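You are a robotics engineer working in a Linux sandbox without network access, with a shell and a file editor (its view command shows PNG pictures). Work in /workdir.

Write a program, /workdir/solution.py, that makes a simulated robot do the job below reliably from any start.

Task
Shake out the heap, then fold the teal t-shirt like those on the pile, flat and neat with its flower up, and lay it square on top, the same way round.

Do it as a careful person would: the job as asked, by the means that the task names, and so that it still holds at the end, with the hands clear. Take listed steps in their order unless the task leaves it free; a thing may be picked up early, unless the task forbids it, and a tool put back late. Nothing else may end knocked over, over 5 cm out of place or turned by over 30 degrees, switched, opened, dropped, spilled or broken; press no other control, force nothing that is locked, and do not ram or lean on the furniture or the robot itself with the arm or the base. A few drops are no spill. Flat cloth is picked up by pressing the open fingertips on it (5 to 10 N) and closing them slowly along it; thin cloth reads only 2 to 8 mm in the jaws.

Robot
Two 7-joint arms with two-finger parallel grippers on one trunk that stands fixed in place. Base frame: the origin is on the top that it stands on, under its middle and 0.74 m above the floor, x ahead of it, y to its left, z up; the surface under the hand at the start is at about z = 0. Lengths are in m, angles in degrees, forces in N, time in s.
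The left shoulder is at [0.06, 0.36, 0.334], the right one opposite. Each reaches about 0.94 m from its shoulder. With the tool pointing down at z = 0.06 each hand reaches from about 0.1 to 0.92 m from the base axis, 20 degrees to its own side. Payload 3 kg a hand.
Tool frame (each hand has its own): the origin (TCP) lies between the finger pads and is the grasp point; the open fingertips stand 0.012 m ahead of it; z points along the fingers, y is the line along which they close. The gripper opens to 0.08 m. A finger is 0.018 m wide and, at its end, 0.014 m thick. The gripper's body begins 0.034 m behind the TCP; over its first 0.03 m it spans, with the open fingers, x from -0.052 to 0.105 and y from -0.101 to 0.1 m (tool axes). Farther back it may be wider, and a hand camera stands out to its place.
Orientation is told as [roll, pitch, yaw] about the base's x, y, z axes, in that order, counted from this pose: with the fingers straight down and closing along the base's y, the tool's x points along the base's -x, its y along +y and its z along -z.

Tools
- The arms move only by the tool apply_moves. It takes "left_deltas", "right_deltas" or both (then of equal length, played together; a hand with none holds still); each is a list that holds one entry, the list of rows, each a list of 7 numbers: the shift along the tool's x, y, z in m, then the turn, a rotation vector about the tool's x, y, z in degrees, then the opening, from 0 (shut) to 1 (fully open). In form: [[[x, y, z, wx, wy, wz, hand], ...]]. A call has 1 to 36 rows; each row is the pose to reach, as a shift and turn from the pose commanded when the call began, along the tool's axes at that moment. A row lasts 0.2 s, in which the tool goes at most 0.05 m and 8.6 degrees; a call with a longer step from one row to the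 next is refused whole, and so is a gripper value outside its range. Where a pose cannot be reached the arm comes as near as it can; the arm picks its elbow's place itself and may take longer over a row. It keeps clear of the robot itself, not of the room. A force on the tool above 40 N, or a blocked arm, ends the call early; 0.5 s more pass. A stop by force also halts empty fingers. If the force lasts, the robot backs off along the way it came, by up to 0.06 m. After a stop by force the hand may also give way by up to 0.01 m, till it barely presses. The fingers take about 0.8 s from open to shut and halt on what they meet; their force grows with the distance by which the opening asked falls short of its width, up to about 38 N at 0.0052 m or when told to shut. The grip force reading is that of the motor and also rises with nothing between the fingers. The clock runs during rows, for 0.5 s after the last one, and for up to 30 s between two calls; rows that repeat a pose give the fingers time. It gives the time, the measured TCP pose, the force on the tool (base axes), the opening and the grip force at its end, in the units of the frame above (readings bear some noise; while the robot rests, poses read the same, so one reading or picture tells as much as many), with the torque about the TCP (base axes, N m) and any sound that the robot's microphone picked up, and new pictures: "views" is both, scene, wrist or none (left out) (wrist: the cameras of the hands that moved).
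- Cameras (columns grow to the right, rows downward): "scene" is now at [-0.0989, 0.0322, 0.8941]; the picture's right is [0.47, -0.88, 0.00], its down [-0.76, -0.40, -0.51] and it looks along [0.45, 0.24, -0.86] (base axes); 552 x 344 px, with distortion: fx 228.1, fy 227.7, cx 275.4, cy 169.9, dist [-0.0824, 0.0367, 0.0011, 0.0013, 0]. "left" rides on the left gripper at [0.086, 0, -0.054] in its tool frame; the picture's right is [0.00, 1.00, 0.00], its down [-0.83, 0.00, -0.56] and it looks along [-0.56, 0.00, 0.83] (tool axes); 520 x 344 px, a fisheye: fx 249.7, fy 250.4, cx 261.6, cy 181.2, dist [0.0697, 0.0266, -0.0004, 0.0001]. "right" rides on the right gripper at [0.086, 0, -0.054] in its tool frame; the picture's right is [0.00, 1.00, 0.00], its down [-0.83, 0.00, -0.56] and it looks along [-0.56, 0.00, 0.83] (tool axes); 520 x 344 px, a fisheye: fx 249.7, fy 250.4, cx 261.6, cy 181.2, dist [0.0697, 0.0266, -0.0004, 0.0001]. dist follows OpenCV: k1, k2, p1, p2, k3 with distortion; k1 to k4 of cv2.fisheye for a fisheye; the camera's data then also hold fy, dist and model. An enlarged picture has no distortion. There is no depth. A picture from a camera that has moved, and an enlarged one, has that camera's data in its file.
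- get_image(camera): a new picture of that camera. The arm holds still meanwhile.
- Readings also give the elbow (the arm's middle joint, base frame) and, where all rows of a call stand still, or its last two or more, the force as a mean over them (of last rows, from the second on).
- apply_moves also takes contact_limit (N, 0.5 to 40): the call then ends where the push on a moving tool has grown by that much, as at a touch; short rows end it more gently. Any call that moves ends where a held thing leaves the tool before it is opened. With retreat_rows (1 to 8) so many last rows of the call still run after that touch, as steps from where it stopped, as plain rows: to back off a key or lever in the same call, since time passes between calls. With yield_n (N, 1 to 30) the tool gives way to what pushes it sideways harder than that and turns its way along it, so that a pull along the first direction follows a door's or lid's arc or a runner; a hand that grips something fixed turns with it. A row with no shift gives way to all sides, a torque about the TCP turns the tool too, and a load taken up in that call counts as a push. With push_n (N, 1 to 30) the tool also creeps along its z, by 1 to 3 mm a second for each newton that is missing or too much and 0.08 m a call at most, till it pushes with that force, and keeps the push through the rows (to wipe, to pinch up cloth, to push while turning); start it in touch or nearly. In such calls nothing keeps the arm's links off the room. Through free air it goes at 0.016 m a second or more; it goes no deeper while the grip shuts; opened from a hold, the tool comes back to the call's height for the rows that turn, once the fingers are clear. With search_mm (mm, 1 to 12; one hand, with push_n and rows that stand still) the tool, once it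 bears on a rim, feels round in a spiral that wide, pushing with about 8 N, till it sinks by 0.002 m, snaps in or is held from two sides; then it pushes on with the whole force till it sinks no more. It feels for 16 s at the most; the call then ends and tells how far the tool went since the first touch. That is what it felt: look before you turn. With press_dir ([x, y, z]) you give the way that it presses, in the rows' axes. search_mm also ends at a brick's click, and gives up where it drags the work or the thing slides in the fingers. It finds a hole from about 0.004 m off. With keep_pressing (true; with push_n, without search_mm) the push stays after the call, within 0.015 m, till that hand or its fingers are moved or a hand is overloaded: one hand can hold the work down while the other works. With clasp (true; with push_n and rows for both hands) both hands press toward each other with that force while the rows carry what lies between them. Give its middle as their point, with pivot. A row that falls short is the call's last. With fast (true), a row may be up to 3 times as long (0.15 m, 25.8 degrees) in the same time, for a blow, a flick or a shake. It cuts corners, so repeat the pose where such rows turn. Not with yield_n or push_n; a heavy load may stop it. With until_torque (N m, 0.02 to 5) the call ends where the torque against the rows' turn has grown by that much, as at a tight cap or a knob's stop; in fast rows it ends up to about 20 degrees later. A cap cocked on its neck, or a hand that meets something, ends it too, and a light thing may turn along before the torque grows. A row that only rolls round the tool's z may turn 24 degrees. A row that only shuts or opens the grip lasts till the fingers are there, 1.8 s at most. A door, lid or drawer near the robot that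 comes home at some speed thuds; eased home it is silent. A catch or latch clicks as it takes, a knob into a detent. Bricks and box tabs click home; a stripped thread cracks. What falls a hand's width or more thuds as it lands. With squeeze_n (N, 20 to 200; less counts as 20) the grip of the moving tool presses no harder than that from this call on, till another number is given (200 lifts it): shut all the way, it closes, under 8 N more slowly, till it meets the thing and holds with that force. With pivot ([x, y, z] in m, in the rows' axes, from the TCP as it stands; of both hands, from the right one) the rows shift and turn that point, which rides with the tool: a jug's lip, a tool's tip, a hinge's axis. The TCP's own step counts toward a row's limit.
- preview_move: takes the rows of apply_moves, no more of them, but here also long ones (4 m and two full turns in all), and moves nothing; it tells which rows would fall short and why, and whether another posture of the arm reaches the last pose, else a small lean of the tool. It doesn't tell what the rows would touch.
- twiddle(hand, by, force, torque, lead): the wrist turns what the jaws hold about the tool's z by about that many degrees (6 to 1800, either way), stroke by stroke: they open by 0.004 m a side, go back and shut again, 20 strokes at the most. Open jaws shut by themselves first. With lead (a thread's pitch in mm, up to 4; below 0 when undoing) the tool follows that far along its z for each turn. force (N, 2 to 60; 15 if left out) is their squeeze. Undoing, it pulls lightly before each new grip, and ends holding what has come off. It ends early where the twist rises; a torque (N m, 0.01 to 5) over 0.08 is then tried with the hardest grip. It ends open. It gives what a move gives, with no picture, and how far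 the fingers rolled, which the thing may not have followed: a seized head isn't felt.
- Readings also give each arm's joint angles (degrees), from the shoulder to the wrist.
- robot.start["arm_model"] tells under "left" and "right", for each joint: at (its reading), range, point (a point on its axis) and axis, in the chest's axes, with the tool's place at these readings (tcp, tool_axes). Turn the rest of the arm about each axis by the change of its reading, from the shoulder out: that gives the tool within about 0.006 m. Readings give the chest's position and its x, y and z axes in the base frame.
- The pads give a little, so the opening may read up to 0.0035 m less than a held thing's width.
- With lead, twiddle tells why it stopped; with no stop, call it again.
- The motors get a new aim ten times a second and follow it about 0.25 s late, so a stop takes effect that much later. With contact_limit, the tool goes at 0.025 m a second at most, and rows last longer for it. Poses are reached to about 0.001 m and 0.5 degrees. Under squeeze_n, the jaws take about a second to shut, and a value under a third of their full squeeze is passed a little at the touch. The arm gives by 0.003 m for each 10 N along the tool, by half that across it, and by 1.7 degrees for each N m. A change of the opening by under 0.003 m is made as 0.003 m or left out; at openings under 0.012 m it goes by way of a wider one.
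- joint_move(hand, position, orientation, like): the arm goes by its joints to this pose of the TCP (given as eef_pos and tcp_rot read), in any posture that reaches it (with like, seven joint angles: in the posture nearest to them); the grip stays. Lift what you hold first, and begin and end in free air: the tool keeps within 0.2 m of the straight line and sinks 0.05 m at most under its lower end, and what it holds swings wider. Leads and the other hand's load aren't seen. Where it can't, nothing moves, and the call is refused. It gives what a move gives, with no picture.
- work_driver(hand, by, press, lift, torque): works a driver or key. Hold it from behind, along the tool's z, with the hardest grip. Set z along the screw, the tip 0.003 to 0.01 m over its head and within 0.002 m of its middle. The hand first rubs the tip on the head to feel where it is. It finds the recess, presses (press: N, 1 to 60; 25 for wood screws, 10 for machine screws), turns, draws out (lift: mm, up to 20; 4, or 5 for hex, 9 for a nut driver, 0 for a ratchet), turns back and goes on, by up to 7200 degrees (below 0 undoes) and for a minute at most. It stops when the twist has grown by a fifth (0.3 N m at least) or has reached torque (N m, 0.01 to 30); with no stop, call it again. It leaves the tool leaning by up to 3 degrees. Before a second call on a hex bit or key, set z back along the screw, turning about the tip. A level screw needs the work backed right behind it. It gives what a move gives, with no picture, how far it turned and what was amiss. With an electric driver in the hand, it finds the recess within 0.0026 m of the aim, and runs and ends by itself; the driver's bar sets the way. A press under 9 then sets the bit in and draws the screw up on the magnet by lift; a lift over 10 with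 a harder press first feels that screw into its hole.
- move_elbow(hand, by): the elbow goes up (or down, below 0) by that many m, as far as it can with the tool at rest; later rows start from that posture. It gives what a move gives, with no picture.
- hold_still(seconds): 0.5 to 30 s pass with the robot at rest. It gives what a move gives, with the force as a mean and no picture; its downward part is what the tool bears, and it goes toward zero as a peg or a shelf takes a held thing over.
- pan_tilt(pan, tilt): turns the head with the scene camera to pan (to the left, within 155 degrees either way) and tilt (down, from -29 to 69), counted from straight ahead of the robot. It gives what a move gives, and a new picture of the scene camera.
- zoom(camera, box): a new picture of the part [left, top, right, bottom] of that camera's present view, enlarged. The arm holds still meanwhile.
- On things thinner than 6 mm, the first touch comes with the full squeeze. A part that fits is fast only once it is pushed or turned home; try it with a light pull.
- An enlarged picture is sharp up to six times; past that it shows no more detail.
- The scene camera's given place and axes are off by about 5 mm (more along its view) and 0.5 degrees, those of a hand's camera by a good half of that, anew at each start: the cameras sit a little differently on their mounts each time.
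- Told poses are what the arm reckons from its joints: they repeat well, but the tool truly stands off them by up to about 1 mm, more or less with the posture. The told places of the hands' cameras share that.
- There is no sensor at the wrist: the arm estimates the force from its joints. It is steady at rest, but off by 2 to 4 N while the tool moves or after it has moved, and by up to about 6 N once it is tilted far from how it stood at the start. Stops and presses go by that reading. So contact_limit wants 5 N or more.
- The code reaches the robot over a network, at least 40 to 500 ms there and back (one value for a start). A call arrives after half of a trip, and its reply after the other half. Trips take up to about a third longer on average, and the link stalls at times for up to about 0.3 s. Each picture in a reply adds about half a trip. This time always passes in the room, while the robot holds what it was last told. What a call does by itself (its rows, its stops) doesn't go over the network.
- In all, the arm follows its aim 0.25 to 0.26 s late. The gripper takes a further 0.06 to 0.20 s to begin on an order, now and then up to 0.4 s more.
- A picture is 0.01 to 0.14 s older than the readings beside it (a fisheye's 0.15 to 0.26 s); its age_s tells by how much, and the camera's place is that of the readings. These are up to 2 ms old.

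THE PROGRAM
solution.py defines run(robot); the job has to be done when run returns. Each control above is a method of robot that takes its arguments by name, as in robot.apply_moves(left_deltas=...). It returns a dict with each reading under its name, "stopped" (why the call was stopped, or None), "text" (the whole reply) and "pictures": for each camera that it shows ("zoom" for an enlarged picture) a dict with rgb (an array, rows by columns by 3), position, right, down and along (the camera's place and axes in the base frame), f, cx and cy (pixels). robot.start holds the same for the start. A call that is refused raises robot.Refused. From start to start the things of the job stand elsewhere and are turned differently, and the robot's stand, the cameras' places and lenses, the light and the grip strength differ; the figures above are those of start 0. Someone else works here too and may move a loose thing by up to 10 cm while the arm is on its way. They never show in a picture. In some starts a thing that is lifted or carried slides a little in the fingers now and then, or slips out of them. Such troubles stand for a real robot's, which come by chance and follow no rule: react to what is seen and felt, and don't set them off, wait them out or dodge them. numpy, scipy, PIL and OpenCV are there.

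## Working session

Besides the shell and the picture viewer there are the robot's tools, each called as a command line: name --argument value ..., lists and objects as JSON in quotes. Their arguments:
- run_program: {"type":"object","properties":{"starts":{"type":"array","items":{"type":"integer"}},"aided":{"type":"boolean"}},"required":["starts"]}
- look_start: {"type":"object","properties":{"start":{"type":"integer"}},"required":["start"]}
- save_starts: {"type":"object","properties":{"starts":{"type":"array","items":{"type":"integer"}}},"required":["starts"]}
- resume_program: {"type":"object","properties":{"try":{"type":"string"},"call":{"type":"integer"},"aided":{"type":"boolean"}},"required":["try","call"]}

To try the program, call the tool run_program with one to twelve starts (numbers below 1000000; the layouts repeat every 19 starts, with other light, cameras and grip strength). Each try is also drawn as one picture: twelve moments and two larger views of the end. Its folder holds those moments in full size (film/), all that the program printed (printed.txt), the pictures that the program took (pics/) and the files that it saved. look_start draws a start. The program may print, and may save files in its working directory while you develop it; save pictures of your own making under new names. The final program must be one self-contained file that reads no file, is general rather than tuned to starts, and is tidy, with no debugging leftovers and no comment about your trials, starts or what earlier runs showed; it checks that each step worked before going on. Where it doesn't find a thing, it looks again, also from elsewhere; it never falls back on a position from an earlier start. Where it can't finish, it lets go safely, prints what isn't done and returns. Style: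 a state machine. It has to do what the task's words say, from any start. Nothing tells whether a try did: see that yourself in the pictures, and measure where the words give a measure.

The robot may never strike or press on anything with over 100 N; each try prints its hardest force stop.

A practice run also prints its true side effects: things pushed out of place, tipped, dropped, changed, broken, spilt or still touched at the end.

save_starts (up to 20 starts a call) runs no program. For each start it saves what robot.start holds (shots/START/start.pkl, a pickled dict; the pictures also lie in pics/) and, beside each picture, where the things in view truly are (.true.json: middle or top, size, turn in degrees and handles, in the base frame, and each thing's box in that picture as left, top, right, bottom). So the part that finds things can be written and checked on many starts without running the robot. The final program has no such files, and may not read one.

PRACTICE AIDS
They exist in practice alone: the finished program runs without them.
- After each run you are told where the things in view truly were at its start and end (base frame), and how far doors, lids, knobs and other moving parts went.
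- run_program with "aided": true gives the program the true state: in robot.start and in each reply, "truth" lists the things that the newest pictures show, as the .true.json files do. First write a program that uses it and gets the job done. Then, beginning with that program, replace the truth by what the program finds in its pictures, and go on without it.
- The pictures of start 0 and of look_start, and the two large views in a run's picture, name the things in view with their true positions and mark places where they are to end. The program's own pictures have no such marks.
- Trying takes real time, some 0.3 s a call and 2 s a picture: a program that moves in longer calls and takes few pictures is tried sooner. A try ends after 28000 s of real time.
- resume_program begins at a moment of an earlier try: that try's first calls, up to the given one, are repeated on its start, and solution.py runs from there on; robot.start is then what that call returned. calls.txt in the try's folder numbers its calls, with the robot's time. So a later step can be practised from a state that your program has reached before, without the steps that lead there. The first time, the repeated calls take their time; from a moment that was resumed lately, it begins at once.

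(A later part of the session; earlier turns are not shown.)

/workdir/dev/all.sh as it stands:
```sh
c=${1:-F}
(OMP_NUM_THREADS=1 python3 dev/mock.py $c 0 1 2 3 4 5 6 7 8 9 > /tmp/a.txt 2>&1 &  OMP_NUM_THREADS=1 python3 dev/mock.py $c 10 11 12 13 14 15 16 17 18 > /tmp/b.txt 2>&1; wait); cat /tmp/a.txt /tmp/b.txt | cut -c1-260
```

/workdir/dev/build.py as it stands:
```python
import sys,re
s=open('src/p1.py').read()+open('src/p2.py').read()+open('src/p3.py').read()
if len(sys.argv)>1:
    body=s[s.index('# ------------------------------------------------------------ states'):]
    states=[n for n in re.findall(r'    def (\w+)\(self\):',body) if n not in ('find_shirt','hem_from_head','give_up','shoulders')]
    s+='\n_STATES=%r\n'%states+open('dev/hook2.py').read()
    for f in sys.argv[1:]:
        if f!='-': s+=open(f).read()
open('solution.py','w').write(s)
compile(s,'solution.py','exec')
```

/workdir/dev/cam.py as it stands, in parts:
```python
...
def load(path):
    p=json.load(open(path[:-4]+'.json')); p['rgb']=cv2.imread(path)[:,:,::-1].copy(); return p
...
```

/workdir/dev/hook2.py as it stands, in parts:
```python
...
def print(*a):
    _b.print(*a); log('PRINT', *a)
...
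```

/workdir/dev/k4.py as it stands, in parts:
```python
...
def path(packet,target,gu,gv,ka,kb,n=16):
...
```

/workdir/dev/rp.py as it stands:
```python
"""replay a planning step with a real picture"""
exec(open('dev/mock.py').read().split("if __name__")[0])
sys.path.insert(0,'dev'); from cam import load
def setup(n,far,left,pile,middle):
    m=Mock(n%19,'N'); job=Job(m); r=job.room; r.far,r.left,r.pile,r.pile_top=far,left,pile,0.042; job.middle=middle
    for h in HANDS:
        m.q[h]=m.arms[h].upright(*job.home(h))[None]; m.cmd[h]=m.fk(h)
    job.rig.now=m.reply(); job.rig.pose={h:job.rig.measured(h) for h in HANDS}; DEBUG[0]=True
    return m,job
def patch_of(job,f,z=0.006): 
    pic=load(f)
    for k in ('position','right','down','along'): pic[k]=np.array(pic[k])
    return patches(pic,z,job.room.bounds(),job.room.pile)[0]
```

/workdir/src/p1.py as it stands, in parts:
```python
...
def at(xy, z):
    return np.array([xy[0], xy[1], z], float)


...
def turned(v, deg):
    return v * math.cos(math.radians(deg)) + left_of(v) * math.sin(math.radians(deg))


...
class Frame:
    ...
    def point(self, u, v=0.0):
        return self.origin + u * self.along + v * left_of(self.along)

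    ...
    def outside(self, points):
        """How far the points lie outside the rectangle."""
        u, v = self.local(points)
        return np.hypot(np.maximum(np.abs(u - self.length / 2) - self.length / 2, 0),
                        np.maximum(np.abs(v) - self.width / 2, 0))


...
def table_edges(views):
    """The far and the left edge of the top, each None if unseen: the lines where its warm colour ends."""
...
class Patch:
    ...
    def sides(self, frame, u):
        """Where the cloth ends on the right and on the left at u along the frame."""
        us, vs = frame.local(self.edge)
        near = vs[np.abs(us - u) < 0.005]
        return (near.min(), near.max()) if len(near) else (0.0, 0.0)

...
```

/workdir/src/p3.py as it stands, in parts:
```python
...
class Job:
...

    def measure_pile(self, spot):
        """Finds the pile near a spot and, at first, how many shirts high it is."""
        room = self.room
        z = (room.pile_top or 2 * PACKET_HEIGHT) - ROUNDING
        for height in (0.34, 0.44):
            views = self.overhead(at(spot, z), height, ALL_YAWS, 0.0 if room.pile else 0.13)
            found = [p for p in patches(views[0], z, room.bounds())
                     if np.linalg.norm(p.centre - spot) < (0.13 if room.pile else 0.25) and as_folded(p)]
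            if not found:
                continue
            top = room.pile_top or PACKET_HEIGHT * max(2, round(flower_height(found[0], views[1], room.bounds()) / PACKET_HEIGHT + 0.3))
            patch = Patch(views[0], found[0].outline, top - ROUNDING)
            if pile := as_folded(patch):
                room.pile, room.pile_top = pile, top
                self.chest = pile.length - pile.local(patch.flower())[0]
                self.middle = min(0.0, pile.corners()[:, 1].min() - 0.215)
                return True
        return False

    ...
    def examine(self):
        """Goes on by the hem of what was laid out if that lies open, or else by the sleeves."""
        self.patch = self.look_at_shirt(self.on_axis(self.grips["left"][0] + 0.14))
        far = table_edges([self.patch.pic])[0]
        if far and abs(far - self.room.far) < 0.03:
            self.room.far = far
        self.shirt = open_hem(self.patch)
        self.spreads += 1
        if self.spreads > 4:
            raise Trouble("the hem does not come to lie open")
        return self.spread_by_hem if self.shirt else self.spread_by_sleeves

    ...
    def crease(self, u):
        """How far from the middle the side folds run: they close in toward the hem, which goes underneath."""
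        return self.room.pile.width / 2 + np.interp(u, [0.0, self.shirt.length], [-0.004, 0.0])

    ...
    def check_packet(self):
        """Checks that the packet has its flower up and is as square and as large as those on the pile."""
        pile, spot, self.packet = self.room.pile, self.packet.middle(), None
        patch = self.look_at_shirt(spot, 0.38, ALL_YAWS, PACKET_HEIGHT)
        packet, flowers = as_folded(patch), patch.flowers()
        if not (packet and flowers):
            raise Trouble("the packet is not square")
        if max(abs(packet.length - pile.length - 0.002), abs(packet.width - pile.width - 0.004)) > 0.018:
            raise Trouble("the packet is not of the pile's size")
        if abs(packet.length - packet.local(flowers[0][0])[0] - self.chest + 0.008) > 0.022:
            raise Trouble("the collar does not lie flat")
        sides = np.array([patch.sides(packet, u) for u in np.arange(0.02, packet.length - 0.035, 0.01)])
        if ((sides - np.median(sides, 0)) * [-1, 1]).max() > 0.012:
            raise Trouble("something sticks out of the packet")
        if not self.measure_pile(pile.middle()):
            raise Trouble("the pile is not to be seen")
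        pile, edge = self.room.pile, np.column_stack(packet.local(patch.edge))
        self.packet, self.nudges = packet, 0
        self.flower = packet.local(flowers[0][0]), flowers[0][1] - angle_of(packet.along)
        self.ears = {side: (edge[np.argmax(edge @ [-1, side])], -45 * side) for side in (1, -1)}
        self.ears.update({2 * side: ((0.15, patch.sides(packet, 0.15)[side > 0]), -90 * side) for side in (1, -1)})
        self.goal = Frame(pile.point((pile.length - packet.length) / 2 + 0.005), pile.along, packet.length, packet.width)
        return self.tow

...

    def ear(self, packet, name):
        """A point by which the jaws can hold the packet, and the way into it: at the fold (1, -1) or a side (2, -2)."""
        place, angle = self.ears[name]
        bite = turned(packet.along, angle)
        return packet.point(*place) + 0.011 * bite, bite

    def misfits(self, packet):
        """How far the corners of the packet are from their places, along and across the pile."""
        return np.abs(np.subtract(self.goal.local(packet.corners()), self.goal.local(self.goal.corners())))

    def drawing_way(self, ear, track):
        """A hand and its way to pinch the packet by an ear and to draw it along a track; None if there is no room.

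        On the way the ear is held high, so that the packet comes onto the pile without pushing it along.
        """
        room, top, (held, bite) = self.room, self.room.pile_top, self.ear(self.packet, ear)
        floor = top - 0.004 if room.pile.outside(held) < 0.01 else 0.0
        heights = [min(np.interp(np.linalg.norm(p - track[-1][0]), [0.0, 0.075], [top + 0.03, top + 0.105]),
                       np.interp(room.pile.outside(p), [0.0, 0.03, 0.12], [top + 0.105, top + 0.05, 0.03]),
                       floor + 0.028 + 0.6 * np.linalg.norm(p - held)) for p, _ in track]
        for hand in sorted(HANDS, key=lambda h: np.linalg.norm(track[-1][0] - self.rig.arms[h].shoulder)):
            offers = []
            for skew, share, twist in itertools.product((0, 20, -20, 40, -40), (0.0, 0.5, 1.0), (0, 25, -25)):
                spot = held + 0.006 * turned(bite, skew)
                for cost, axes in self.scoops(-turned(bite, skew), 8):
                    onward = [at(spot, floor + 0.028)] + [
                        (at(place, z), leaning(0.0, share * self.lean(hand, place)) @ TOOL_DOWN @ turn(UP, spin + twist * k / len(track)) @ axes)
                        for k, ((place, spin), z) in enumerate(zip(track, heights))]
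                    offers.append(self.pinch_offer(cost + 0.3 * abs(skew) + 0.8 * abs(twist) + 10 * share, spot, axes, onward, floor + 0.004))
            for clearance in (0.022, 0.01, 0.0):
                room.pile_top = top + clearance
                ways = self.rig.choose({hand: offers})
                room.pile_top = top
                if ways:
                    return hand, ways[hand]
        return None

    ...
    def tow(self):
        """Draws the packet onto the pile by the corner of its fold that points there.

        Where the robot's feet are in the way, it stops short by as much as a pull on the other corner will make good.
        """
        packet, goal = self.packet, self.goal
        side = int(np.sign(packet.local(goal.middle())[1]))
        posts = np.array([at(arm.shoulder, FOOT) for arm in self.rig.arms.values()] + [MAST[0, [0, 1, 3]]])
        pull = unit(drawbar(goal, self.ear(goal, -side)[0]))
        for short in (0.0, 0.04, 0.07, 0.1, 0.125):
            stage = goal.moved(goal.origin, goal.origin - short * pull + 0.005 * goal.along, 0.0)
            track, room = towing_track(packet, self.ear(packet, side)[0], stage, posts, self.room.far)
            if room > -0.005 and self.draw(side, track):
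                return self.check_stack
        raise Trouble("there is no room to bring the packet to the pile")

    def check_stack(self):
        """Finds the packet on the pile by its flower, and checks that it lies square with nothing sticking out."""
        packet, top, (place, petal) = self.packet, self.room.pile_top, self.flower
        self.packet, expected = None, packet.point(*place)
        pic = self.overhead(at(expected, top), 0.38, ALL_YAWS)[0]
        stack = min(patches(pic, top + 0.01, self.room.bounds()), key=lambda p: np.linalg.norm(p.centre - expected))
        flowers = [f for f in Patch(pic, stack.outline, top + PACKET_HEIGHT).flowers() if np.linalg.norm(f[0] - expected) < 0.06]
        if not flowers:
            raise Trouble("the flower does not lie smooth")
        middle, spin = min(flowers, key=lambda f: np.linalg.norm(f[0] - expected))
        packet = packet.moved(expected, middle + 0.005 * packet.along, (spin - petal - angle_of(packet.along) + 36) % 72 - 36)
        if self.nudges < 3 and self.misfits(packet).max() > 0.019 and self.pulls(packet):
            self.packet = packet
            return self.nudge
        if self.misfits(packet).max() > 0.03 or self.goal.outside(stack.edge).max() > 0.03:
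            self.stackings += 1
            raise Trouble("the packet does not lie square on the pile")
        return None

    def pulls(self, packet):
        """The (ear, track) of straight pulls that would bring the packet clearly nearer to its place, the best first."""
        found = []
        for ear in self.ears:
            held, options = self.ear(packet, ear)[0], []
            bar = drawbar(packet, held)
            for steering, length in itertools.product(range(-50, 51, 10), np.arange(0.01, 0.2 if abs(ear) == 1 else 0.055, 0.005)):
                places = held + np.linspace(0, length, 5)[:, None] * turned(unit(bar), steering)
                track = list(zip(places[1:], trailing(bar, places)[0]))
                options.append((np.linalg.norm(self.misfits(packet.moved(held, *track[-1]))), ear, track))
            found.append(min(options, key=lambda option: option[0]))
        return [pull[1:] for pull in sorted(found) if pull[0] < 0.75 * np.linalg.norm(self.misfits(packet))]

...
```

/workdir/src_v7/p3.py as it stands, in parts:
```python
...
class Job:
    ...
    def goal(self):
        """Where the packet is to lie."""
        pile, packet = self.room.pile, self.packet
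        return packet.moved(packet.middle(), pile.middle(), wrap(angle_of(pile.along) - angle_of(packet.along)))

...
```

```bash
cd /workdir; cat dev/cam.py | head -60; cat > /tmp/te.py <<'E'
import sys,glob,os; sys.path.insert(0,'dev'); sys.path.insert(0,'.')
from cam import load
ns={}
exec(open('src/p1.py').read(),ns)
import numpy as np
for r in sorted(glob.glob('runs/03[1-3]_*')):
    s=int(r.split('start')[1])
    if s%19 not in (6,7,9,10,12,14,16): continue
    out=[]
    for f in sorted(glob.glob(r+'/pics/*_left.png')+glob.glob(r+'/pics/*_right.png')):
        p=load(f)
        if p['along'][2]>-0.8: continue
        out.append((os.path.basename(f)[:5],np.round(p['position'],2).tolist(),round(ns['angle_of'](p['right'])),[None if v is None else round(v,3) for v in ns['table_edges']([p])]))
    print(r); [print('   ',o) for o in out[:7]]
E
python3 /tmp/te.py
```

```text
import numpy as np, cv2, json
def project(pic,P):
    P=np.asarray(P,float); d=P-np.asarray(pic['position'])
    x,y,z=d@np.asarray(pic['right']),d@np.asarray(pic['down']),d@np.asarray(pic['along'])
    k=pic.get('dist'); fx=pic['f']; fy=pic.get('fy',fx)
    if pic.get('model')=='fisheye':
        r=np.hypot(x,y)+1e-12; th=np.arctan2(r,z); t2=th*th
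        s=th*(1+t2*(k[0]+t2*(k[1]+t2*(k[2]+t2*k[3]))))/r
        u,v=x*s,y*s
    else:
        z=np.maximum(z,1e-6); u,v=x/z,y/z
        if k is not None:
            r2=np.minimum(u*u+v*v,9); s=1+r2*(k[0]+r2*(k[1]+r2*k[4]))
            u,v=u*s+2*k[2]*u*v+k[3]*(r2+2*u*u),v*s+k[2]*(r2+2*v*v)+2*k[3]*u*v
    return np.stack([fx*u+pic['cx'],fy*v+pic['cy']],-1)
def rays(pic,uv):
    uv=np.asarray(uv,float).reshape(-1,1,2); fx=pic['f']; fy=pic.get('fy',fx)
    K=np.array([[fx,0,pic['cx']],[0,fy,pic['cy']],[0,0,1.]]); k=pic.get('dist')
    if pic.get('model')=='fisheye': n=cv2.fisheye.undistortPoints(uv,K,np.array(k,float))
    else: n=cv2.undistortPoints(uv,K,None if k is None else np.array(k,float))
    n=n.reshape(-1,2)
    d=n[:,:1]*np.asarray(pic['right'])+n[:,1:]*np.asarray(pic['down'])+np.asarray(pic['along'])
    return d/np.linalg.norm(d,axis=1,keepdims=True)
def ground(pic,uv,z=0):
    d=rays(pic,uv); c=np.asarray(pic['position']); return c+d*((z-c[2])/d[:,2:])
def load(path):
    p=json.load(open(path[:-4]+'.json')); p['rgb']=cv2.imread(path)[:,:,::-1].copy(); return p
def topview(pic,x0,x1,y0,y1,res=0.001,z=0,grid=False):
    xs=np.arange(x1,x0,-res); ys=np.arange(y1,y0,-res)
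    X,Y=np.meshgrid(xs,ys,indexing='ij'); uv=project(pic,np.stack([X,Y,X*0+z],-1)).astype(np.float32)
    im=cv2.remap(pic['rgb'],uv[...,0],uv[...,1],cv2.INTER_CUBIC)
    if grid:
        for x in np.arange(np.ceil(x0*10),x1*10)/10:
            r=int(round((x1-x)/res)); o=im.copy(); cv2.line(o,(0,r),(im.shape[1],r),(255,0,0),1); im=cv2.addWeighted(im,.7,o,.3,0); cv2.putText(im,'%.1f'%x,(2,r-2),0,.45,(255,255,0),1)
        for y in np.arange(np.ceil(y0*10),y1*10)/10:
            c=int(round((y1-y)/res)); o=im.copy(); cv2.line(o,(c,0),(c,im.shape[0]),(255,0,0),1); im=cv2.addWeighted(im,.7,o,.3,0); cv2.putText(im,'%.1f'%y,(c+2,12),0,.45,(255,255,0),1)
    return im
runs/031_start44
    ('000_l', [0.4, -0.05, 0.42], 90, [0.75, 0.545])
    ('000_r', [0.61, -0.36, 0.29], 90, [None, None])
    ('007_r', [0.2, 0.19, 0.37], 60, [0.485, 0.545])
    ('011_l', [0.33, 0.18, 0.39], 30, [0.75, 0.535])
    ('018_l', [0.22, -0.18, 0.45], 90, [0.485, None])
    ('022_l', [0.12, -0.18, 0.26], 90, [0.765, 0.555])
    ('060_r', [0.43, -0.15, 0.52], 180, [0.745, None])
runs/031_start45
    ('000_l', [0.39, -0.07, 0.42], 90, [0.74, 0.535])
    ('000_r', [0.26, -0.53, 0.42], 90, [0.74, None])
    ('006_r', [0.21, 0.14, 0.37], 60, [0.475, 0.54])
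    ('010_l', [0.34, 0.14, 0.39], 30, [0.74, 0.535])
    ('017_l', [0.2, -0.2, 0.45], 90, [0.475, None])
    ('060_r', [0.43, -0.19, 0.52], 180, [0.75, None])
    ('064_r', [0.38, -0.26, 0.58], 180, [0.75, None])
runs/031_start47
    ('000_l', [0.53, -0.02, 0.34], 90, [None, None])
    ('000_r', [0.23, -0.44, 0.4], 90, [0.745, None])
    ('005_r', [0.23, 0.2, 0.37], 30, [0.755, 0.54])
    ('009_l', [0.38, 0.21, 0.39], 60, [0.47, 0.535])
    ('013_r', [0.31, 0.07, 0.39], 120, [0.75, 0.545])
    ('020_l', [0.2, -0.19, 0.45], 90, [0.48, None])
    ('024_l', [0.19, -0.2, 0.3], 90, [None, None])
runs/032_start44
    ('000_l', [0.4, -0.05, 0.42], 90, [0.75, 0.545])
    ('000_r', [0.61, -0.36, 0.29], 90, [None, None])
    ('007_r', [0.2, 0.19, 0.37], 60, [0.48, 0.545])
    ('010_r', [0.13, 0.07, 0.37], 60, [0.49, 0.54])
runs/032_start45
    ('000_l', [0.39, -0.07, 0.42], 90, [0.74, 0.535])
    ('000_r', [0.26, -0.53, 0.42], 90, [0.74, None])
    ('006_r', [0.21, 0.14, 0.37], 60, [0.475, 0.54])
    ('008_r', [0.14, 0.03, 0.37], 60, [0.74, 0.53])
runs/032_start48
    ('000_l', [0.47, -0.06, 0.39], 90, [0.74, 0.535])
    ('000_r', [0.29, -0.51, 0.33], 90, [0.735, None])
    ('008_r', [0.2, 0.15, 0.37], 60, [0.47, 0.535])
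    ('011_r', [0.14, 0.04, 0.37], 60, [0.73, 0.525])
runs/032_start50
    ('000_l', [0.4, -0.01, 0.41], 90, [0.745, 0.545])
    ('000_r', [0.35, -0.51, 0.37], 90, [0.745, None])
    ('006_r', [0.23, 0.18, 0.37], 60, [0.485, 0.54])
    ('008_r', [0.16, 0.06, 0.37], 60, [0.485, 0.535])
runs/032_start54
    ('000_l', [0.47, -0.07, 0.39], 90, [0.75, 0.535])
    ('000_r', [0.29, -0.54, 0.42], 90, [0.74, None])
    ('007_r', [0.22, 0.13, 0.37], 90, [0.48, 0.545])
    ('009_r', [0.22, 0.0, 0.37], 90, [0.475, 0.535])
runs/033_start44
    ('000_l', [0.4, -0.05, 0.42], 90, [0.75, 0.545])
    ('000_r', [0.61, -0.36, 0.29], 90, [None, None])
    ('007_r', [0.2, 0.18, 0.37], 60, [0.48, 0.545])
    ('010_r', [0.13, 0.07, 0.37], 60, [0.49, 0.54])
    ('017_l', [0.22, -0.18, 0.45], 90, [0.485, None])
    ('021_l', [0.12, -0.18, 0.26], 90, [0.765, 0.55])
    ('060_r', [0.43, -0.15, 0.52], 180, [0.74, None])
runs/033_start45
    ('000_l', [0.39, -0.07, 0.42], 90, [0.74, 0.535])
    ('000_r', [0.26, -0.53, 0.42], 90, [0.74, None])
    ('007_r', [0.21, 0.15, 0.37], 60, [0.475, 0.54])
    ('010_r', [0.14, 0.03, 0.37], 60, [0.735, None])
    ('017_l', [0.2, -0.2, 0.45], 90, [0.475, None])
    ('021_l', [0.12, -0.18, 0.25], 90, [0.735, 0.53])
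    ('059_r', [0.43, -0.18, 0.52], 180, [0.75, None])
runs/033_start50
    ('000_l', [0.4, -0.01, 0.41], 90, [0.745, 0.545])
    ('000_r', [0.35, -0.51, 0.37], 90, [0.745, None])
    ('006_r', [0.23, 0.18, 0.37], 60, [0.485, 0.545])
    ('008_r', [0.16, 0.06, 0.37], 60, [0.485, 0.535])
    ('016_l', [0.2, -0.18, 0.45], 90, [0.48, None])
    ('020_l', [0.13, -0.18, 0.26], 90, [0.745, 0.54])
    ('058_r', [0.43, -0.15, 0.52], 180, [0.745, None])
```

```bash
cd /workdir; cp -r src src_v8; python3 - <<'E'
p='src/p3.py'; s=open(p).read()
def rep(a,b):
    global s
    assert s.count(a)==1,(s.count(a),a)
    s=s.replace(a,b)
rep('''        self.ears = {side: (edge[np.argmax(edge @ [-1, side])], -45 * side) for side in (1, -1)}
        self.ears.update({2 * side: ((0.15, patch.sides(packet, 0.15)[side > 0]), -90 * side) for side in (1, -1)})
''','''        self.ears = {side: edge[np.argmax(edge @ [-1, side])] for side in (1, -1)}
''')
rep('''    def ear(self, packet, name):
        """A point by which the jaws can hold the packet, and the way into it: at the fold (1, -1) or a side (2, -2)."""
        place, angle = self.ears[name]
        bite = turned(packet.along, angle)
        return packet.point(*place) + 0.011 * bite, bite
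''','''    def ear(self, packet, side):
        """The point that the jaws come to hold at the left (1) or right (-1) corner of the fold, and the way in there."""
        bite = turned(packet.along, -45 * side)
        return packet.point(*self.ears[side]) + 0.028 * bite, bite
''')
rep('''floor = top - 0.004 if room.pile.outside(held) < 0.01 else 0.0''','''floor = top - 0.004 if room.pile.outside(held) < 0.005 else 0.0''')
rep('''spot = held + 0.006 * turned(bite, skew)''','''spot = held - 0.017 * bite + 0.006 * turned(bite, skew)''')
rep('''onward = [at(spot, floor + 0.028)] + [''','''onward = [at(held, floor + 0.028)] + [''')
rep('''goal.origin - short * pull + 0.005 * goal.along''','''goal.origin - short * pull''')
rep('''np.arange(0.01, 0.2 if abs(ear) == 1 else 0.055, 0.005)''','''np.arange(0.01, 0.2, 0.005)''')
rep('''if self.misfits(packet).max() > 0.03 or self.goal.outside(stack.edge).max() > 0.03:''','''if self.misfits(packet).max() > 0.026 or self.goal.outside(stack.edge).max() > 0.03:''')
rep('''[-0.004, 0.0])''','''[-0.005, -0.003])''')
rep('''        far = table_edges([self.patch.pic])[0]
        if far and abs(far - self.room.far) < 0.03:
            self.room.far = far
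''','''        self.correct_edges(self.patch.pic)
''')
rep('''    def measure_pile(self, spot):
''','''    def correct_edges(self, pic):
        """Takes the top's edges from a hand camera's picture, as far as it shows them: it is truer than the head's."""
        room = self.room
        room.far, room.left = (new if new and abs(new - old) < 0.03 else old
                               for new, old in zip(table_edges([pic]), (room.far, room.left)))

    def measure_pile(self, spot):
''')
rep('''            if not found:
                continue
            top = room.pile_top or''','''            if not found:
                continue
            if room.pile is None:
                self.correct_edges(views[0])
            top = room.pile_top or''')
open(p,'w').write(s)
E
python3 dev/build.py; cat dev/fzt.py; cat dev/mock.py
```

```text
"""fuzz the tow"""
exec(open('dev/rp.py').read())
def trial(seed):
    g=np.random.default_rng(seed); n=seed%19; m=Mock(n,'N'); J=float(sys.argv[3])
    pile=m.pile.moved(m.pile.middle(),m.pile.middle()+J*g.uniform(-.03,.03,2),J*g.uniform(-10,10))
    pile=Frame(pile.point(-0.005),pile.along,0.222,0.182)
    m,job=setup(n,m.far+g.uniform(-.005,.005),m.left,pile,min(0,pile.corners()[:,1].min()-.215)); DEBUG[0]=V
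    x=np.clip(job.room.far-0.085,.57,.68)-0.27+g.uniform(-0.015,0.025)
    p=job.packet=Frame(np.array([x,job.middle+g.uniform(-.02,.02)]),heading(g.uniform(-2,6)),0.222,0.188)
    job.ears={s:(np.array([0.006,s*0.086]),-45*s) for s in (1,-1)}; job.ears.update({2*s:((0.15,s*.092),-90*s) for s in (1,-1)})
    job.goal=p.moved(p.middle(),pile.middle()+0.005*pile.along,wrap(angle_of(pile.along)-angle_of(p.along)))
    m.worst={}; m.state='tow'; out=[]; orig=job.let_go
    def let_go(hands,*a,**k):
        out.append([(h,np.round(job.rig.place(h),2).tolist(),round(yaw_of(job.rig.axes(h))),round(math.degrees(math.acos(min(1,-job.rig.axes(h)[2,2]))))) for h in hands]); orig(hands,*a,**k)
    job.let_go=let_go; t=time.time()
    try:
        _d=job.draw
        def draw(e,tr):
            r=_d(e,tr)
            if r: out[-1]=(e,round(float(np.linalg.norm(np.diff([t[0] for t in tr],axis=0),axis=1).sum()),3),out[-1][0][0][0],*out[-1][0][1:])
            return r
        job.draw=draw
        job.tow(); M=lambda:job.misfits(job.packet).max(); mis=[M()]
        job.packet=job.packet.moved(job.ear(job.packet,1)[0],job.ear(job.packet,1)[0]+g.uniform(-.005,.005,2),15 if mis[0]>0.03 else (8,-8)[seed//19%2]); mis.append(M())
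        while job.nudges<3 and M()>0.019 and job.pulls(job.packet): job.nudge(); mis.append(M())
        print(seed,n,'ok',np.round(mis,3),out,{k:round(float(min(w[k] for w in m.worst.values())),3) for k in ('own','wall','gnd')},'cpu %.1f'%(time.time()-t))
    except Trouble as e: print(seed,n,'TROUBLE',e,pile.middle().round(3),round(angle_of(pile.along)),out)
V=len(sys.argv)>4
if __name__=='__main__':
  for seed in range(int(sys.argv[1]),int(sys.argv[2])): trial(seed)
"""Offline dry run: kinematic robot, painted pictures, scripted cloth."""
import sys,pickle,json,time
exec(open('src/p1.py').read()+open('src/p2.py').read()+open('src/p3.py').read())
PILES={0:(.163,.562,-17),1:None}
def dens(P,n=12):
    P=np.array(P,float); return np.vstack([np.linspace(a,b,n,endpoint=False) for a,b in zip(P,np.roll(P,-1,0))])
def shirt_poly(tuck):
    t=[(0.27,0.18),(0.36,0.18)] if tuck else [(0.27,0.205),(0.33,0.24)]
    h=[(0,0.157),(0.26,0.157)]+t+[(0.39,0.135),(0.44,0.055),(0.425,0)]
    return h+[(u,-v) for u,v in h[-2::-1]]
class Refused(Exception): pass
class Mock:
    Refused=Refused
    def __init__(s,n,case):
        s.start=pickle.load(open(f'shots/{n}/start.pkl','rb')); s.case=case
        s.arms={h:Arm(s.start,h) for h in HANDS}; s.q={h:np.array([s.start[h+'_joint angles']]) for h in HANDS}
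        s.w={h:0.08 for h in HANDS}; s.t=0; s.head=s.start['head pan, tilt']
        T=json.load(open(f'shots/{n}/pics/000_scene.true.json'))['things']; c=np.array(T[0]['centre'][:2])
        s.far=0.645 if c[0]<0.15 else 0.745; s.left=0.545 if c[1]<0 else 0.845
        import glob
        p=[t for m in (n,n+19) for f in glob.glob(f'shots/{m}/pics/*.true.json') for t in json.load(open(f))['things'] if 'yaw' in t]
        if p: p=max(p,key=lambda t:t['centre'][2]); pc,pa=np.array(p['centre'][:2]),p['yaw']+90
        else:
            b=[as_folded(x) for x in patches(s.start['pictures']['scene'],0.04,Room(s.far,s.left).bounds())]; b=[x for x in b if x][0]; pc,pa=b.point(b.length/2),angle_of(b.along)
        s.pile=Frame(pc-0.106*heading(pa),heading(pa),0.212,0.178)
        s.cloth=[c+0.085*heading(a) for a in range(0,360,30)]; s.cmd={h:s.fk(h) for h in HANDS}
        s.flower=None; s.worst={}; s.state=''; s.room=Room(s.far,s.left,s.pile,0.042); s.calls=0
    def fk(s,h):
        a=s.arms[h]; T,S=a.links(s.q[h]); return T[0,7]@a.tcp+S[0,7],T[0,7]@a.tool
    def reply(s,cams=()):
        s.calls+=1
        r={'t':s.t,'stopped':None,'text':'','pictures':{c:s.paint(c) for c in cams}}
        for h in HANDS:
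            p,R=s.fk(h); r[h+'_eef_pos']=p; r[h+'_tcp_rot']=Rotation.from_matrix(R@TOOL_DOWN).as_euler('xyz',degrees=True)
            r[h+'_gripper_width']=s.w[h]; r[h+'_joint angles']=s.q[h][0]
        return r
    def paint(s,cam):
        if cam in HANDS:
            pic=dict(s.start['pictures'][cam]); p,R=s.fk(cam)
            pic.update(position=p+R@HAND_CAMERA,right=R[:,1],down=R@[-.829,0,-.559],along=R@[-.559,0,.829])
        else:
            pic=dict(s.start['pictures']['scene']); pan,tilt=s.head; R=turn(UP,pan)@turn(ACROSS,tilt)
            pic.update(right=-R[:,1],down=-R[:,2],along=R[:,0])
        H,W=pic['rgb'].shape[:2]; im=np.full((H,W,3),(120,115,110),np.uint8)
        d=rays(pic,np.mgrid[:W,:H].reshape(2,-1).T); g=pic['position']-d*(pic['position'][2]/np.minimum(d[:,2:],-1e-6))
        im[((g[:,0]<s.far)&(g[:,0]>-.1)&(g[:,1]<s.left)&(g[:,1]>s.left-1.24)).reshape(W,H).T]=(160,125,85)
        def poly(P,z,c):
            P=np.insert(dens(P),2,z,axis=1)
            if ((P-pic['position'])@pic['along']).min()>0.03: cv2.fillPoly(im,[np.rint(project(pic,P)*8).astype(np.int32)],c,shift=3)
        def flower(c,z):
            for k in range(5): poly([c+0.025*heading(72*k)+0.011*heading(a) for a in range(0,360,30)],z,(230,230,220))
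        if cam in HANDS or s.left<0.6:
            poly(s.pile.corners(),0.042,(40,130,140)); flower(s.pile.point(0.075),0.042)
        if s.cloth is not None: poly(s.cloth,0.006,(40,130,140))
        if s.flower is not None: flower(s.flower,0.01)
        pic['rgb']=im; return pic
    def note(s):
        b={h:s.arms[h].balls(s.q[h])[0] for h in HANDS}
        v=dict(arms=gap(b['left'],RADIUS,b['right'],RADIUS),wall=min(s.room.to_walls(x) for x in b.values()),gnd=min(s.room.to_ground(x) for x in b.values()),q6=min(q[0,5] for q in s.q.values()),own=min(gap(x[WRIST],RADIUS[WRIST],x[TRUNK],RADIUS[TRUNK]) for x in b.values()))
        w=s.worst.setdefault(s.state,{})
        for k in v: w[k]=min(w.get(k,9),v[k])
    def apply_moves(s,views=None,fast=False,push_n=None,**k):
        hs=[h for h in HANDS if h+'_deltas' in k]; n=len(k[hs[0]+'_deltas'][0]); assert n<=36
        base=dict(s.cmd)
        for i in range(n):
            for h in hs:
                row=k[h+'_deltas'][0][i]; assert 0<=row[6]<=1
                p=base[h][0]+base[h][1]@row[:3]; R=base[h][1]@Rotation.from_rotvec(row[3:6],degrees=True).as_matrix()
                f=3 if fast else 1
                if np.linalg.norm(p-s.cmd[h][0])>0.05*f or np.degrees(Rotation.from_matrix(R.T@s.cmd[h][1]).magnitude())>8.6*f: raise Refused('step')
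                s.cmd[h]=p,R
                s.q[h],m=s.arms[h].solve(s.q[h],(p-(0.008*UP if push_n else 0))[None],R[None],8); s.w[h]=max(0.003,row[6]*JAW)
                w=s.worst.setdefault(s.state,{}); w['miss']=min(w.get('miss',0),-m[0])
            s.note(); s.t+=0.2
        if push_n:
            for h in hs: s.cmd[h]=s.fk(h)
        s.t+=0.7
        if views and s.state=='fold_half': s.cloth=[p-[0.11,0] for p in s.cloth]
        return s.reply(hs if views else ())
    def get_image(s,camera): return s.reply([camera])
    def pan_tilt(s,pan,tilt): s.head=pan,tilt; return s.reply(['scene'])
    def zoom(s,camera,box): return {'pictures':{'zoom':s.paint('scene')}}
    def move_elbow(s,hand,by):
        s.q[hand]=s.arms[hand].upright(*s.fk(hand))[None]; s.t+=2; return s.reply()
    def joint_move(s,hand,position,orientation,like):
        s.swings=getattr(s,'swings',0)+1
        for q in np.linspace(s.q[hand][0],like,20): s.q[hand]=q[None]; s.note()
        s.cmd[hand]=s.fk(hand); s.t+=2; return s.reply()
_choose=Rig.choose
DEBUG=[False]
def why(rig,offers):
    res=rig.rehearse({h:[w for _,w in o] for h,o in offers.items()})
    for h in offers:
        balls,room,strain=res[h]; print('   why unreachable',int(np.isinf(strain).sum())); room=np.where(np.isinf(strain),-9+room,room)
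        i=int(np.argmax(room)); b=balls[i]
        terms=dict(wall=rig.room.to_walls(b)-.015,own=gap(b[:,WRIST],RADIUS[WRIST],b[:,TRUNK],RADIUS[TRUNK])-.02,mast=gap(b[:,WRIST],RADIUS[WRIST],MAST[:,:3],MAST[:,3])-.01,gnd=3*rig.room.to_ground(b))
        w=offers[h][i][1]
        print('   why',h,'ok',int((room>=0).sum()),'/',len(room),'best',round(room[i],3),'cost',offers[h][i][0],{k:(round(float(v.min()),3),int(v.argmin())) for k,v in terms.items()},'of',len(b),np.round(w[1 if len(w)>1 else 0][0],3))
    g=[(gap(res['left'][0][i],RADIUS,res['right'][0][j],RADIUS),i,j) for i in (np.where((res['left'][1]>=0)&np.isfinite(res['left'][2]))[0] if 'left' in offers else [0])[:120] for j in (np.where((res['right'][1]>=0)&np.isfinite(res['right'][2]))[0] if 'right' in offers else [0])[:120]]
    if g: x=max(g,key=lambda x:x[0].min()); k=int(x[0].argmin()); a,b=res['left'][0][x[1],k],res['right'][0][x[2],k]; d=cdist(a,b)-RADIUS[:,None]-RADIUS; print('   why arms',np.round(x[0],3).tolist(),np.unravel_index(d.argmin(),d.shape),a[-6].round(2),b[-6].round(2))
def choose(self,offers,*a):
    r=_choose(self,offers,*a)
    if r is None and DEBUG[0] and not a: why(self,offers)
    return r
Rig.choose=choose
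_safe=Rig.safe
def safe(self,ways):
    r=_safe(self,ways)
    if not r and DEBUG[0]: why(self,{h:[(0,w)] for h,w in ways.items()}); print({h:self.joints(h).round() for h in HANDS},{h:yaw_of(self.axes(h)) for h in HANDS})
    return r
Rig.safe=safe
def dry(n,case,verbose=False):
    DEBUG[0]=verbose; m=Mock(n,case); job=Job(m); G=globals(); job.check_stack=lambda:None
    G['hanging_outline']=lambda pic,grip: np.rint(project(pic,np.array([grip,grip-(0.47 if job.passes else 0.3)*UP,grip-0.1*ACROSS]))).astype(int)
    G['lowest_tip']=lambda sc,a,b,grip: grip+[-0.03,0.03*(-1)**n,-(0.43 if job.passes else 0.24)]
    orig=job.let_go
    m.hem=np.array([-1.,0]); Patch.seam=lambda p,f: 0.05*(f.along@m.hem>0.9); m.up=case=='F'
    def let_go(hands,*a,**k):
        L,R=[job.rig.place(h)[:2] for h in HANDS]; st=m.state; c=(L+R)/2; m.flower=None
        if st=='spread_by_corners':
            j=1 if n%2 else -1; m.cloth=[c+[x,j*y] for x,y in ((-.01,.26),(.05,.2),(.18,.05),(.25,-.07),(.27,-.14),(.15,-.15),(.03,-.2),(-.01,-.26))]
        elif st=='spread_by_sleeves':
            m.cloth=[c+p for p in ((-.01,.235),(.05,.2),(.06,.157),(.33,.157),(.33,-.157),(.06,-.157),(.05,-.2),(-.01,-.235))]
            m.hem=np.array([-1.,0])
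            if case in 'STUV' and not hasattr(m,'did'):
                m.did=1
                m.hem=heading((90,-90,70,-110)['STUV'.index(case)]+10*(n%3-1)); f=Frame(c+[0.18,0]-0.2*m.hem,m.hem); m.cloth=[f.point(*p) for p in shirt_poly(1)]
        elif st=='spread_by_hem':
            d=np.array([-1.,0]); m.hem=d; m.f=Frame(c-0.025*d,d); m.P=np.array(shirt_poly(n%2)); m.cloth=[m.f.point(*p) for p in m.P]
            if case=='R' and not hasattr(m,'did'): m.did=1; m.f=Frame(c-0.025*d,d); m.cloth=[m.f.point(min(p[0],0.37),p[1]*0.94) for p in m.P]
            if m.up: m.flower=m.f.point(0.29)
        elif st in ('turn_over','spread_by_shoulders'):
            d=np.array([-1.,0]) if st!='turn_over' else np.array([0,1.])*np.sign((R-L)[0]); m.hem=d; m.up=False
            kk=0.33 if st!='turn_over' else 0.28
            f=Frame(c-kk*d,d); m.cloth=[f.point(min(p[0],kk+0.02),p[1]) for p in shirt_poly(1)]
        elif st=='fold_side':
            sd=job.sides_left[0]; m.P[:,1]=sd*np.minimum(sd*m.P[:,1],job.crease(m.P[:,0])); m.cloth=[m.f.point(*p) for p in m.P]
        elif st=='fold_half':
            m.cloth=[c+p for p in ((-.175,.09),(.03,.092),(.045,.05),(.045,-.05),(.03,-.092),(-.175,-.09))]; m.flower=c+[-0.095,0]
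        elif st=='tow': m.cloth=None
        if verbose or st=='tow': print('   release',st,[(h,np.round(job.rig.place(h),3).tolist(),round(yaw_of(job.rig.axes(h))),round(math.degrees(math.acos(min(1,-job.rig.axes(h)[2,2]))))) for h in hands])
        orig(hands,*a,**k)
    job.let_go=let_go
    state=job.survey; out=[]
    while state:
        m.state=state.__name__; t=time.time(); t0=m.t
        try: state=state()
        except Trouble as e:
            import traceback
            print(n,case,'TROUBLE in',m.state,e,[f.name+':%d'%f.lineno for f in traceback.extract_tb(e.__traceback__)][1:]); return job,m
        if verbose: print(m.state,'cpu %.1f sim %.0f'%(time.time()-t,m.t-t0),{k:round(float(v),3) for k,v in m.worst.get(m.state,{}).items()})
    print(n,case,'turned'*('turn_over' in m.worst),job.spreads,getattr(m,'swings',0),'ok t=%.0f calls=%d middle=%.2f top=%.3f'%(m.t,m.calls,job.middle,job.room.pile_top),{k:(round(float(min(w[k] for w in m.worst.values())),3),min(m.worst,key=lambda s:m.worst[s][k])) for k in ('arms','wall','q6','gnd','own')})
    return job,m
if __name__=='__main__':
    ns=[int(a) for a in sys.argv[2:]]
    for n in ns:
        for case in sys.argv[1].replace('v',''): dry(n,case,'v' in sys.argv[1])
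```

```bash
cd /workdir; sed -i 's/job.ears={s:(np.array(\[0.006,s\*0.086\]),-45\*s) for s in (1,-1)}; job.ears.update.*/job.ears={s:np.array([0.006,s*0.086]) for s in (1,-1)}/' dev/fzt.py; time sh dev/all.sh F | grep -v release; (OMP_NUM_THREADS=1 python3 dev/fzt.py 0 19 0 > /tmp/a.txt & OMP_NUM_THREADS=1 python3 dev/fzt.py 19 38 1 > /tmp/b.txt; wait); cut -c1-250 /tmp/a.txt /tmp/b.txt
```

```text
0 F turned 4 8 ok t=272 calls=138 middle=0.00 top=0.042 {'arms': (0.023, 'fold_side'), 'wall': (0.014, 'fold_half'), 'q6': (9.0, 'survey'), 'gnd': (0.011, 'fold_half'), 'own': (0.055, 'fold_side')}
1 F turned 4 7 ok t=264 calls=138 middle=0.00 top=0.042 {'arms': (0.021, 'fold_side'), 'wall': (0.021, 'fold_side'), 'q6': (9.0, 'survey'), 'gnd': (0.011, 'fold_half'), 'own': (0.069, 'turn_over')}
2 F turned 4 5 ok t=266 calls=135 middle=0.00 top=0.042 {'arms': (0.019, 'spread_by_hem'), 'wall': (0.021, 'fold_side'), 'q6': (5.226, 'spread_by_hem'), 'gnd': (0.011, 'fold_half'), 'own': (0.061, 'fold_side')}
3 F turned 4 8 ok t=270 calls=139 middle=0.00 top=0.042 {'arms': (0.018, 'fold_side'), 'wall': (0.021, 'fold_side'), 'q6': (6.384, 'spread_by_hem'), 'gnd': (0.011, 'fold_half'), 'own': (0.081, 'turn_over')}
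4 F turned 4 6 ok t=276 calls=142 middle=0.00 top=0.042 {'arms': (0.02, 'fold_side'), 'wall': (0.016, 'fold_half'), 'q6': (6.891, 'fold_side'), 'gnd': (0.017, 'fold_side'), 'own': (0.047, 'fold_side')}
5 F turned 4 7 ok t=264 calls=138 middle=0.00 top=0.042 {'arms': (0.017, 'fold_side'), 'wall': (0.013, 'fold_half'), 'q6': (9.0, 'survey'), 'gnd': (0.011, 'fold_half'), 'own': (0.069, 'turn_over')}
6 F turned 4 7 ok t=279 calls=142 middle=-0.16 top=0.042 {'arms': (0.021, 'spread_by_hem'), 'wall': (0.01, 'survey'), 'q6': (7.906, 'spread_by_hem'), 'gnd': (0.007, 'fold_side'), 'own': (0.039, 'tow')}
7 F turned 4 10 ok t=279 calls=146 middle=-0.19 top=0.042 {'arms': (0.023, 'turn_over'), 'wall': (0.016, 'survey'), 'q6': (7.519, 'fold_side'), 'gnd': (0.011, 'fold_half'), 'own': (0.026, 'fold_side')}
8 F turned 4 7 ok t=275 calls=139 middle=0.00 top=0.042 {'arms': (0.018, 'spread_by_hem'), 'wall': (-0.008, 'survey'), 'q6': (4.355, 'spread_by_hem'), 'gnd': (0.011, 'fold_half'), 'own': (0.048, 'fold_side')}
9 F turned 4 7 ok t=275 calls=140 middle=-0.14 top=0.042 {'arms': (0.022, 'spread_by_hem'), 'wall': (0.017, 'fold_side'), 'q6': (7.089, 'spread_by_hem'), 'gnd': (0.005, 'spread_by_sleeves'), 'own': (0.032, 'tow')}
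10 F turned 4 6 ok t=275 calls=140 middle=-0.20 top=0.042 {'arms': (0.026, 'fold_side'), 'wall': (0.011, 'survey'), 'q6': (8.407, 'fold_side'), 'gnd': (0.005, 'fold_side'), 'own': (0.045, 'turn_over')}
11 F turned 4 9 ok t=269 calls=139 middle=0.00 top=0.042 {'arms': (0.018, 'fold_side'), 'wall': (0.021, 'fold_side'), 'q6': (9.0, 'survey'), 'gnd': (0.011, 'fold_half'), 'own': (0.075, 'turn_over')}
12 F turned 4 9 ok t=279 calls=141 middle=-0.15 top=0.042 {'arms': (0.028, 'fold_side'), 'wall': (0.017, 'fold_side'), 'q6': (7.024, 'spread_by_hem'), 'gnd': (0.005, 'turn_over'), 'own': (0.055, 'turn_over')}
13 F turned 4 8 ok t=270 calls=139 middle=0.00 top=0.042 {'arms': (0.024, 'fold_side'), 'wall': (0.02, 'fold_side'), 'q6': (9.0, 'survey'), 'gnd': (0.011, 'fold_half'), 'own': (0.066, 'fold_side')}
14 F turned 4 6 ok t=272 calls=139 middle=-0.16 top=0.042 {'arms': (0.02, 'turn_over'), 'wall': (0.015, 'spread_by_hem'), 'q6': (8.235, 'spread_by_hem'), 'gnd': (0.006, 'fold_side'), 'own': (0.054, 'fold_side')}
15 F turned 4 7 ok t=274 calls=143 middle=0.00 top=0.042 {'arms': (0.028, 'fold_half'), 'wall': (0.015, 'fold_half'), 'q6': (7.614, 'spread_by_hem'), 'gnd': (0.017, 'spread_by_hem'), 'own': (0.059, 'turn_over')}
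16 F turned 4 4 ok t=267 calls=136 middle=-0.20 top=0.042 {'arms': (0.034, 'fold_side'), 'wall': (0.017, 'fold_side'), 'q6': (8.448, 'fold_side'), 'gnd': (0.006, 'spread_by_hem'), 'own': (0.052, 'fold_half')}
17 F turned 4 8 ok t=273 calls=140 middle=0.00 top=0.042 {'arms': (0.029, 'fold_half'), 'wall': (0.016, 'survey'), 'q6': (7.554, 'spread_by_hem'), 'gnd': (0.017, 'spread_by_hem'), 'own': (0.059, 'turn_over')}
18 F turned 4 7 ok t=269 calls=138 middle=0.00 top=0.042 {'arms': (0.023, 'fold_side'), 'wall': (0.017, 'fold_side'), 'q6': (5.243, 'spread_by_hem'), 'gnd': (0.011, 'fold_half'), 'own': (0.054, 'fold_side')}
0 0 ok [0.031 0.086 0.017] [(1, 0.576, 'l', [0.14, 0.67, 0.07], 9, 22), (-1, 0.06, 'l', [0.06, 0.52, 0.07], 82, 46)] {'own': 0.051, 'wall': 0.04, 'gnd': 0.023} cpu 3.7
1 1 ok [0.006 0.023 0.023] [(1, 0.522, 'l', [0.18, 0.59, 0.07], 31, 31)] {'own': 0.114, 'wall': 0.086, 'gnd': 0.034} cpu 6.0
2 2 ok [0.012 0.014] [(1, 0.593, 'l', [0.14, 0.58, 0.07], 48, 31)] {'own': 0.103, 'wall': 0.077, 'gnd': 0.041} cpu 1.8
3 3 ok [0.003 0.027 0.027] [(1, 0.616, 'l', [0.11, 0.64, 0.07], 34, 31)] {'own': 0.094, 'wall': 0.04, 'gnd': 0.041} cpu 6.4
4 4 ok [0.03  0.081 0.017] [(1, 0.637, 'l', [0.09, 0.67, 0.07], 14, 33), (-1, 0.052, 'l', [0.02, 0.52, 0.07], 89, 46)] {'own': 0.033, 'wall': 0.035, 'gnd': 0.023} cpu 4.0
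5 5 ok [0.021 0.007] [(1, 0.62, 'l', [0.16, 0.6, 0.07], 54, 31)] {'own': 0.098, 'wall': 0.05, 'gnd': 0.041} cpu 2.0
6 6 ok [0.002 0.032 0.014] [(1, 0.402, 'l', [0.12, 0.24, 0.07], -103, 46), (-1, 0.019, 'l', [0.1, 0.12, 0.07], -50, 31)] {'own': 0.037, 'wall': 0.053, 'gnd': 0.028} cpu 3.3
7 7 ok [0.014 0.015] [(1, 0.439, 'l', [0.1, 0.19, 0.07], -81, 46)] {'own': 0.066, 'wall': 0.051, 'gnd': 0.027} cpu 1.4
8 8 ok [0.017 0.007] [(1, 0.644, 'l', [0.1, 0.63, 0.07], 44, 31)] {'own': 0.119, 'wall': 0.031, 'gnd': 0.038} cpu 1.8
9 9 ok [0.005 0.032 0.009] [(1, 0.386, 'l', [0.17, 0.28, 0.07], -11, 39), (-1, 0.022, 'l', [0.12, 0.15, 0.07], -62, 46)] {'own': 0.023, 'wall': 0.051, 'gnd': 0.031} cpu 2.7
10 10 ok [0.004 0.034 0.011] [(1, 0.422, 'l', [0.17, 0.23, 0.07], -14, 46), (-1, 0.022, 'l', [0.11, 0.11, 0.07], -64, 31)] {'own': 0.064, 'wall': 0.051, 'gnd': 0.03} cpu 2.7
11 11 ok [0.009 0.023 0.023] [(1, 0.52, 'l', [0.18, 0.6, 0.07], 35, 31)] {'own': 0.109, 'wall': 0.077, 'gnd': 0.033} cpu 6.0
12 12 ok [0.011 0.021 0.013] [(1, 0.405, 'l', [0.16, 0.23, 0.07], -93, 45), (-1, 0.007, 'l', [0.17, 0.1, 0.07], -36, 17)] {'own': 0.065, 'wall': 0.053, 'gnd': 0.03} cpu 2.7
13 13 ok [0.006 0.026 0.026] [(1, 0.571, 'l', [0.11, 0.63, 0.07], -141, 25)] {'own': 0.061, 'wall': 0.036, 'gnd': 0.031} cpu 6.3
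14 14 ok [0.003 0.025 0.009] [(1, 0.387, 'l', [0.16, 0.22, 0.07], -98, 44), (-1, 0.015, 'l', [0.15, 0.09, 0.07], -44, 17)] {'own': 0.061, 'wall': 0.053, 'gnd': 0.031} cpu 2.5
15 15 ok [0.075 0.122 0.01 ] [(1, 0.611, 'l', [0.17, 0.69, 0.07], -6, 31), (-1, 0.097, 'l', [0.0, 0.55, 0.07], 68, 31)] {'own': 0.049, 'wall': 0.042, 'gnd': 0.028} cpu 3.9
16 16 ok [0.001 0.026 0.008] [(1, 0.41, 'l', [0.15, 0.2, 0.07], -102, 44), (-1, 0.019, 'l', [0.13, 0.06, 0.07], -50, 17)] {'own': 0.067, 'wall': 0.051, 'gnd': 0.033} cpu 2.5
17 17 ok [0.008 0.023 0.023] [(1, 0.62, 'l', [0.09, 0.65, 0.07], 15, 35)] {'own': 0.09, 'wall': 0.041, 'gnd': 0.033} cpu 6.5
18 18 ok [0.004 0.025 0.009] [(1, 0.553, 'l', [0.19, 0.6, 0.07], 8, 25), (-1, 0.015, 'l', [0.15, 0.48, 0.07], 80, 46)] {'own': 0.033, 'wall': 0.094, 'gnd': 0.023} cpu 4.5
19 0 ok [0.031 0.083 0.014] [(1, 0.592, 'l', [0.15, 0.69, 0.07], 4, 17), (-1, 0.056, 'l', [0.06, 0.56, 0.07], 75, 31)] {'own': 0.044, 'wall': 0.027, 'gnd': 0.039} cpu 3.0
20 1 ok [0.002 0.026] [(1, 0.524, 'l', [0.18, 0.6, 0.07], 26, 39)] {'own': 0.122, 'wall': 0.058, 'gnd': 0.026} cpu 1.8
21 2 ok [0.018 0.044] [(1, 0.59, 'l', [0.15, 0.58, 0.07], 50, 31)] {'own': 0.104, 'wall': 0.073, 'gnd': 0.041} cpu 1.9
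22 3 ok [0.03  0.077 0.009] [(1, 0.575, 'l', [0.16, 0.64, 0.07], 7, 26), (-1, 0.056, 'l', [0.07, 0.51, 0.07], 77, 46)] {'own': 0.041, 'wall': 0.05, 'gnd': 0.023} cpu 3.5
23 4 ok [0.053 0.1   0.012] [(1, 0.581, 'l', [0.14, 0.69, 0.07], -14, 17), (-1, 0.075, 'l', [0.03, 0.55, 0.07], 78, 46)] {'own': 0.084, 'wall': 0.023, 'gnd': 0.023} cpu 4.0
24 5 ok [0.024 0.051] [(1, 0.635, 'l', [0.15, 0.59, 0.07], 55, 31)] {'own': 0.112, 'wall': 0.057, 'gnd': 0.038} cpu 1.9
25 6 ok [0.002 0.029] [(1, 0.413, 'l', [0.11, 0.22, 0.07], -108, 47)] {'own': 0.049, 'wall': 0.044, 'gnd': 0.029} cpu 1.6
26 7 ok [0.008 0.035] [(1, 0.404, 'l', [0.11, 0.19, 0.07], -90, 35)] {'own': 0.055, 'wall': 0.046, 'gnd': 0.043} cpu 1.6
27 8 ok [0.009 0.039] [(1, 0.568, 'l', [0.12, 0.63, 0.07], 39, 31)] {'own': 0.086, 'wall': 0.04, 'gnd': 0.041} cpu 1.7
28 9 ok [0.001 0.027] [(1, 0.384, 'l', [0.18, 0.3, 0.07], -29, 46)] {'own': 0.025, 'wall': 0.053, 'gnd': 0.027} cpu 1.5
29 10 ok [0.006 0.026] [(1, 0.445, 'l', [0.14, 0.23, 0.07], -14, 45)] {'own': 0.053, 'wall': 0.053, 'gnd': 0.03} cpu 2.0
30 11 ok [0.004 0.033] [(1, 0.55, 'l', [0.17, 0.6, 0.07], 12, 35)] {'own': 0.128, 'wall': 0.055, 'gnd': 0.033} cpu 1.6
31 12 ok [0.015 0.041] [(1, 0.425, 'l', [0.18, 0.2, 0.07], -91, 43)] {'own': 0.088, 'wall': 0.053, 'gnd': 0.034} cpu 2.1
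32 13 ok [0.005 0.029] [(1, 0.611, 'l', [0.09, 0.64, 0.07], 17, 36)] {'own': 0.094, 'wall': 0.039, 'gnd': 0.036} cpu 2.2
33 14 ok [0.009 0.039] [(1, 0.409, 'l', [0.14, 0.21, 0.07], -111, 43)] {'own': 0.046, 'wall': 0.044, 'gnd': 0.033} cpu 1.5
34 15 TROUBLE there is no room to bring the packet to the pile [0.077 0.595] -36 []
35 16 ok [0.007 0.031] [(1, 0.388, 'l', [0.13, 0.18, 0.07], -96, 46)] {'own': 0.081, 'wall': 0.029, 'gnd': 0.032} cpu 1.6
36 17 ok [0.032 0.067 0.067] [(1, 0.651, 'l', [0.09, 0.66, 0.07], 22, 31)] {'own': 0.085, 'wall': 0.046, 'gnd': 0.041} cpu 6.8
37 18 ok [0.001 0.033] [(1, 0.548, 'l', [0.22, 0.62, 0.07], -1, 31)] {'own': 0.123, 'wall': 0.108, 'gnd': 0.033} cpu 1.7
real	2m49.722s
user	5m0.023s
sys	0m5.983s
```

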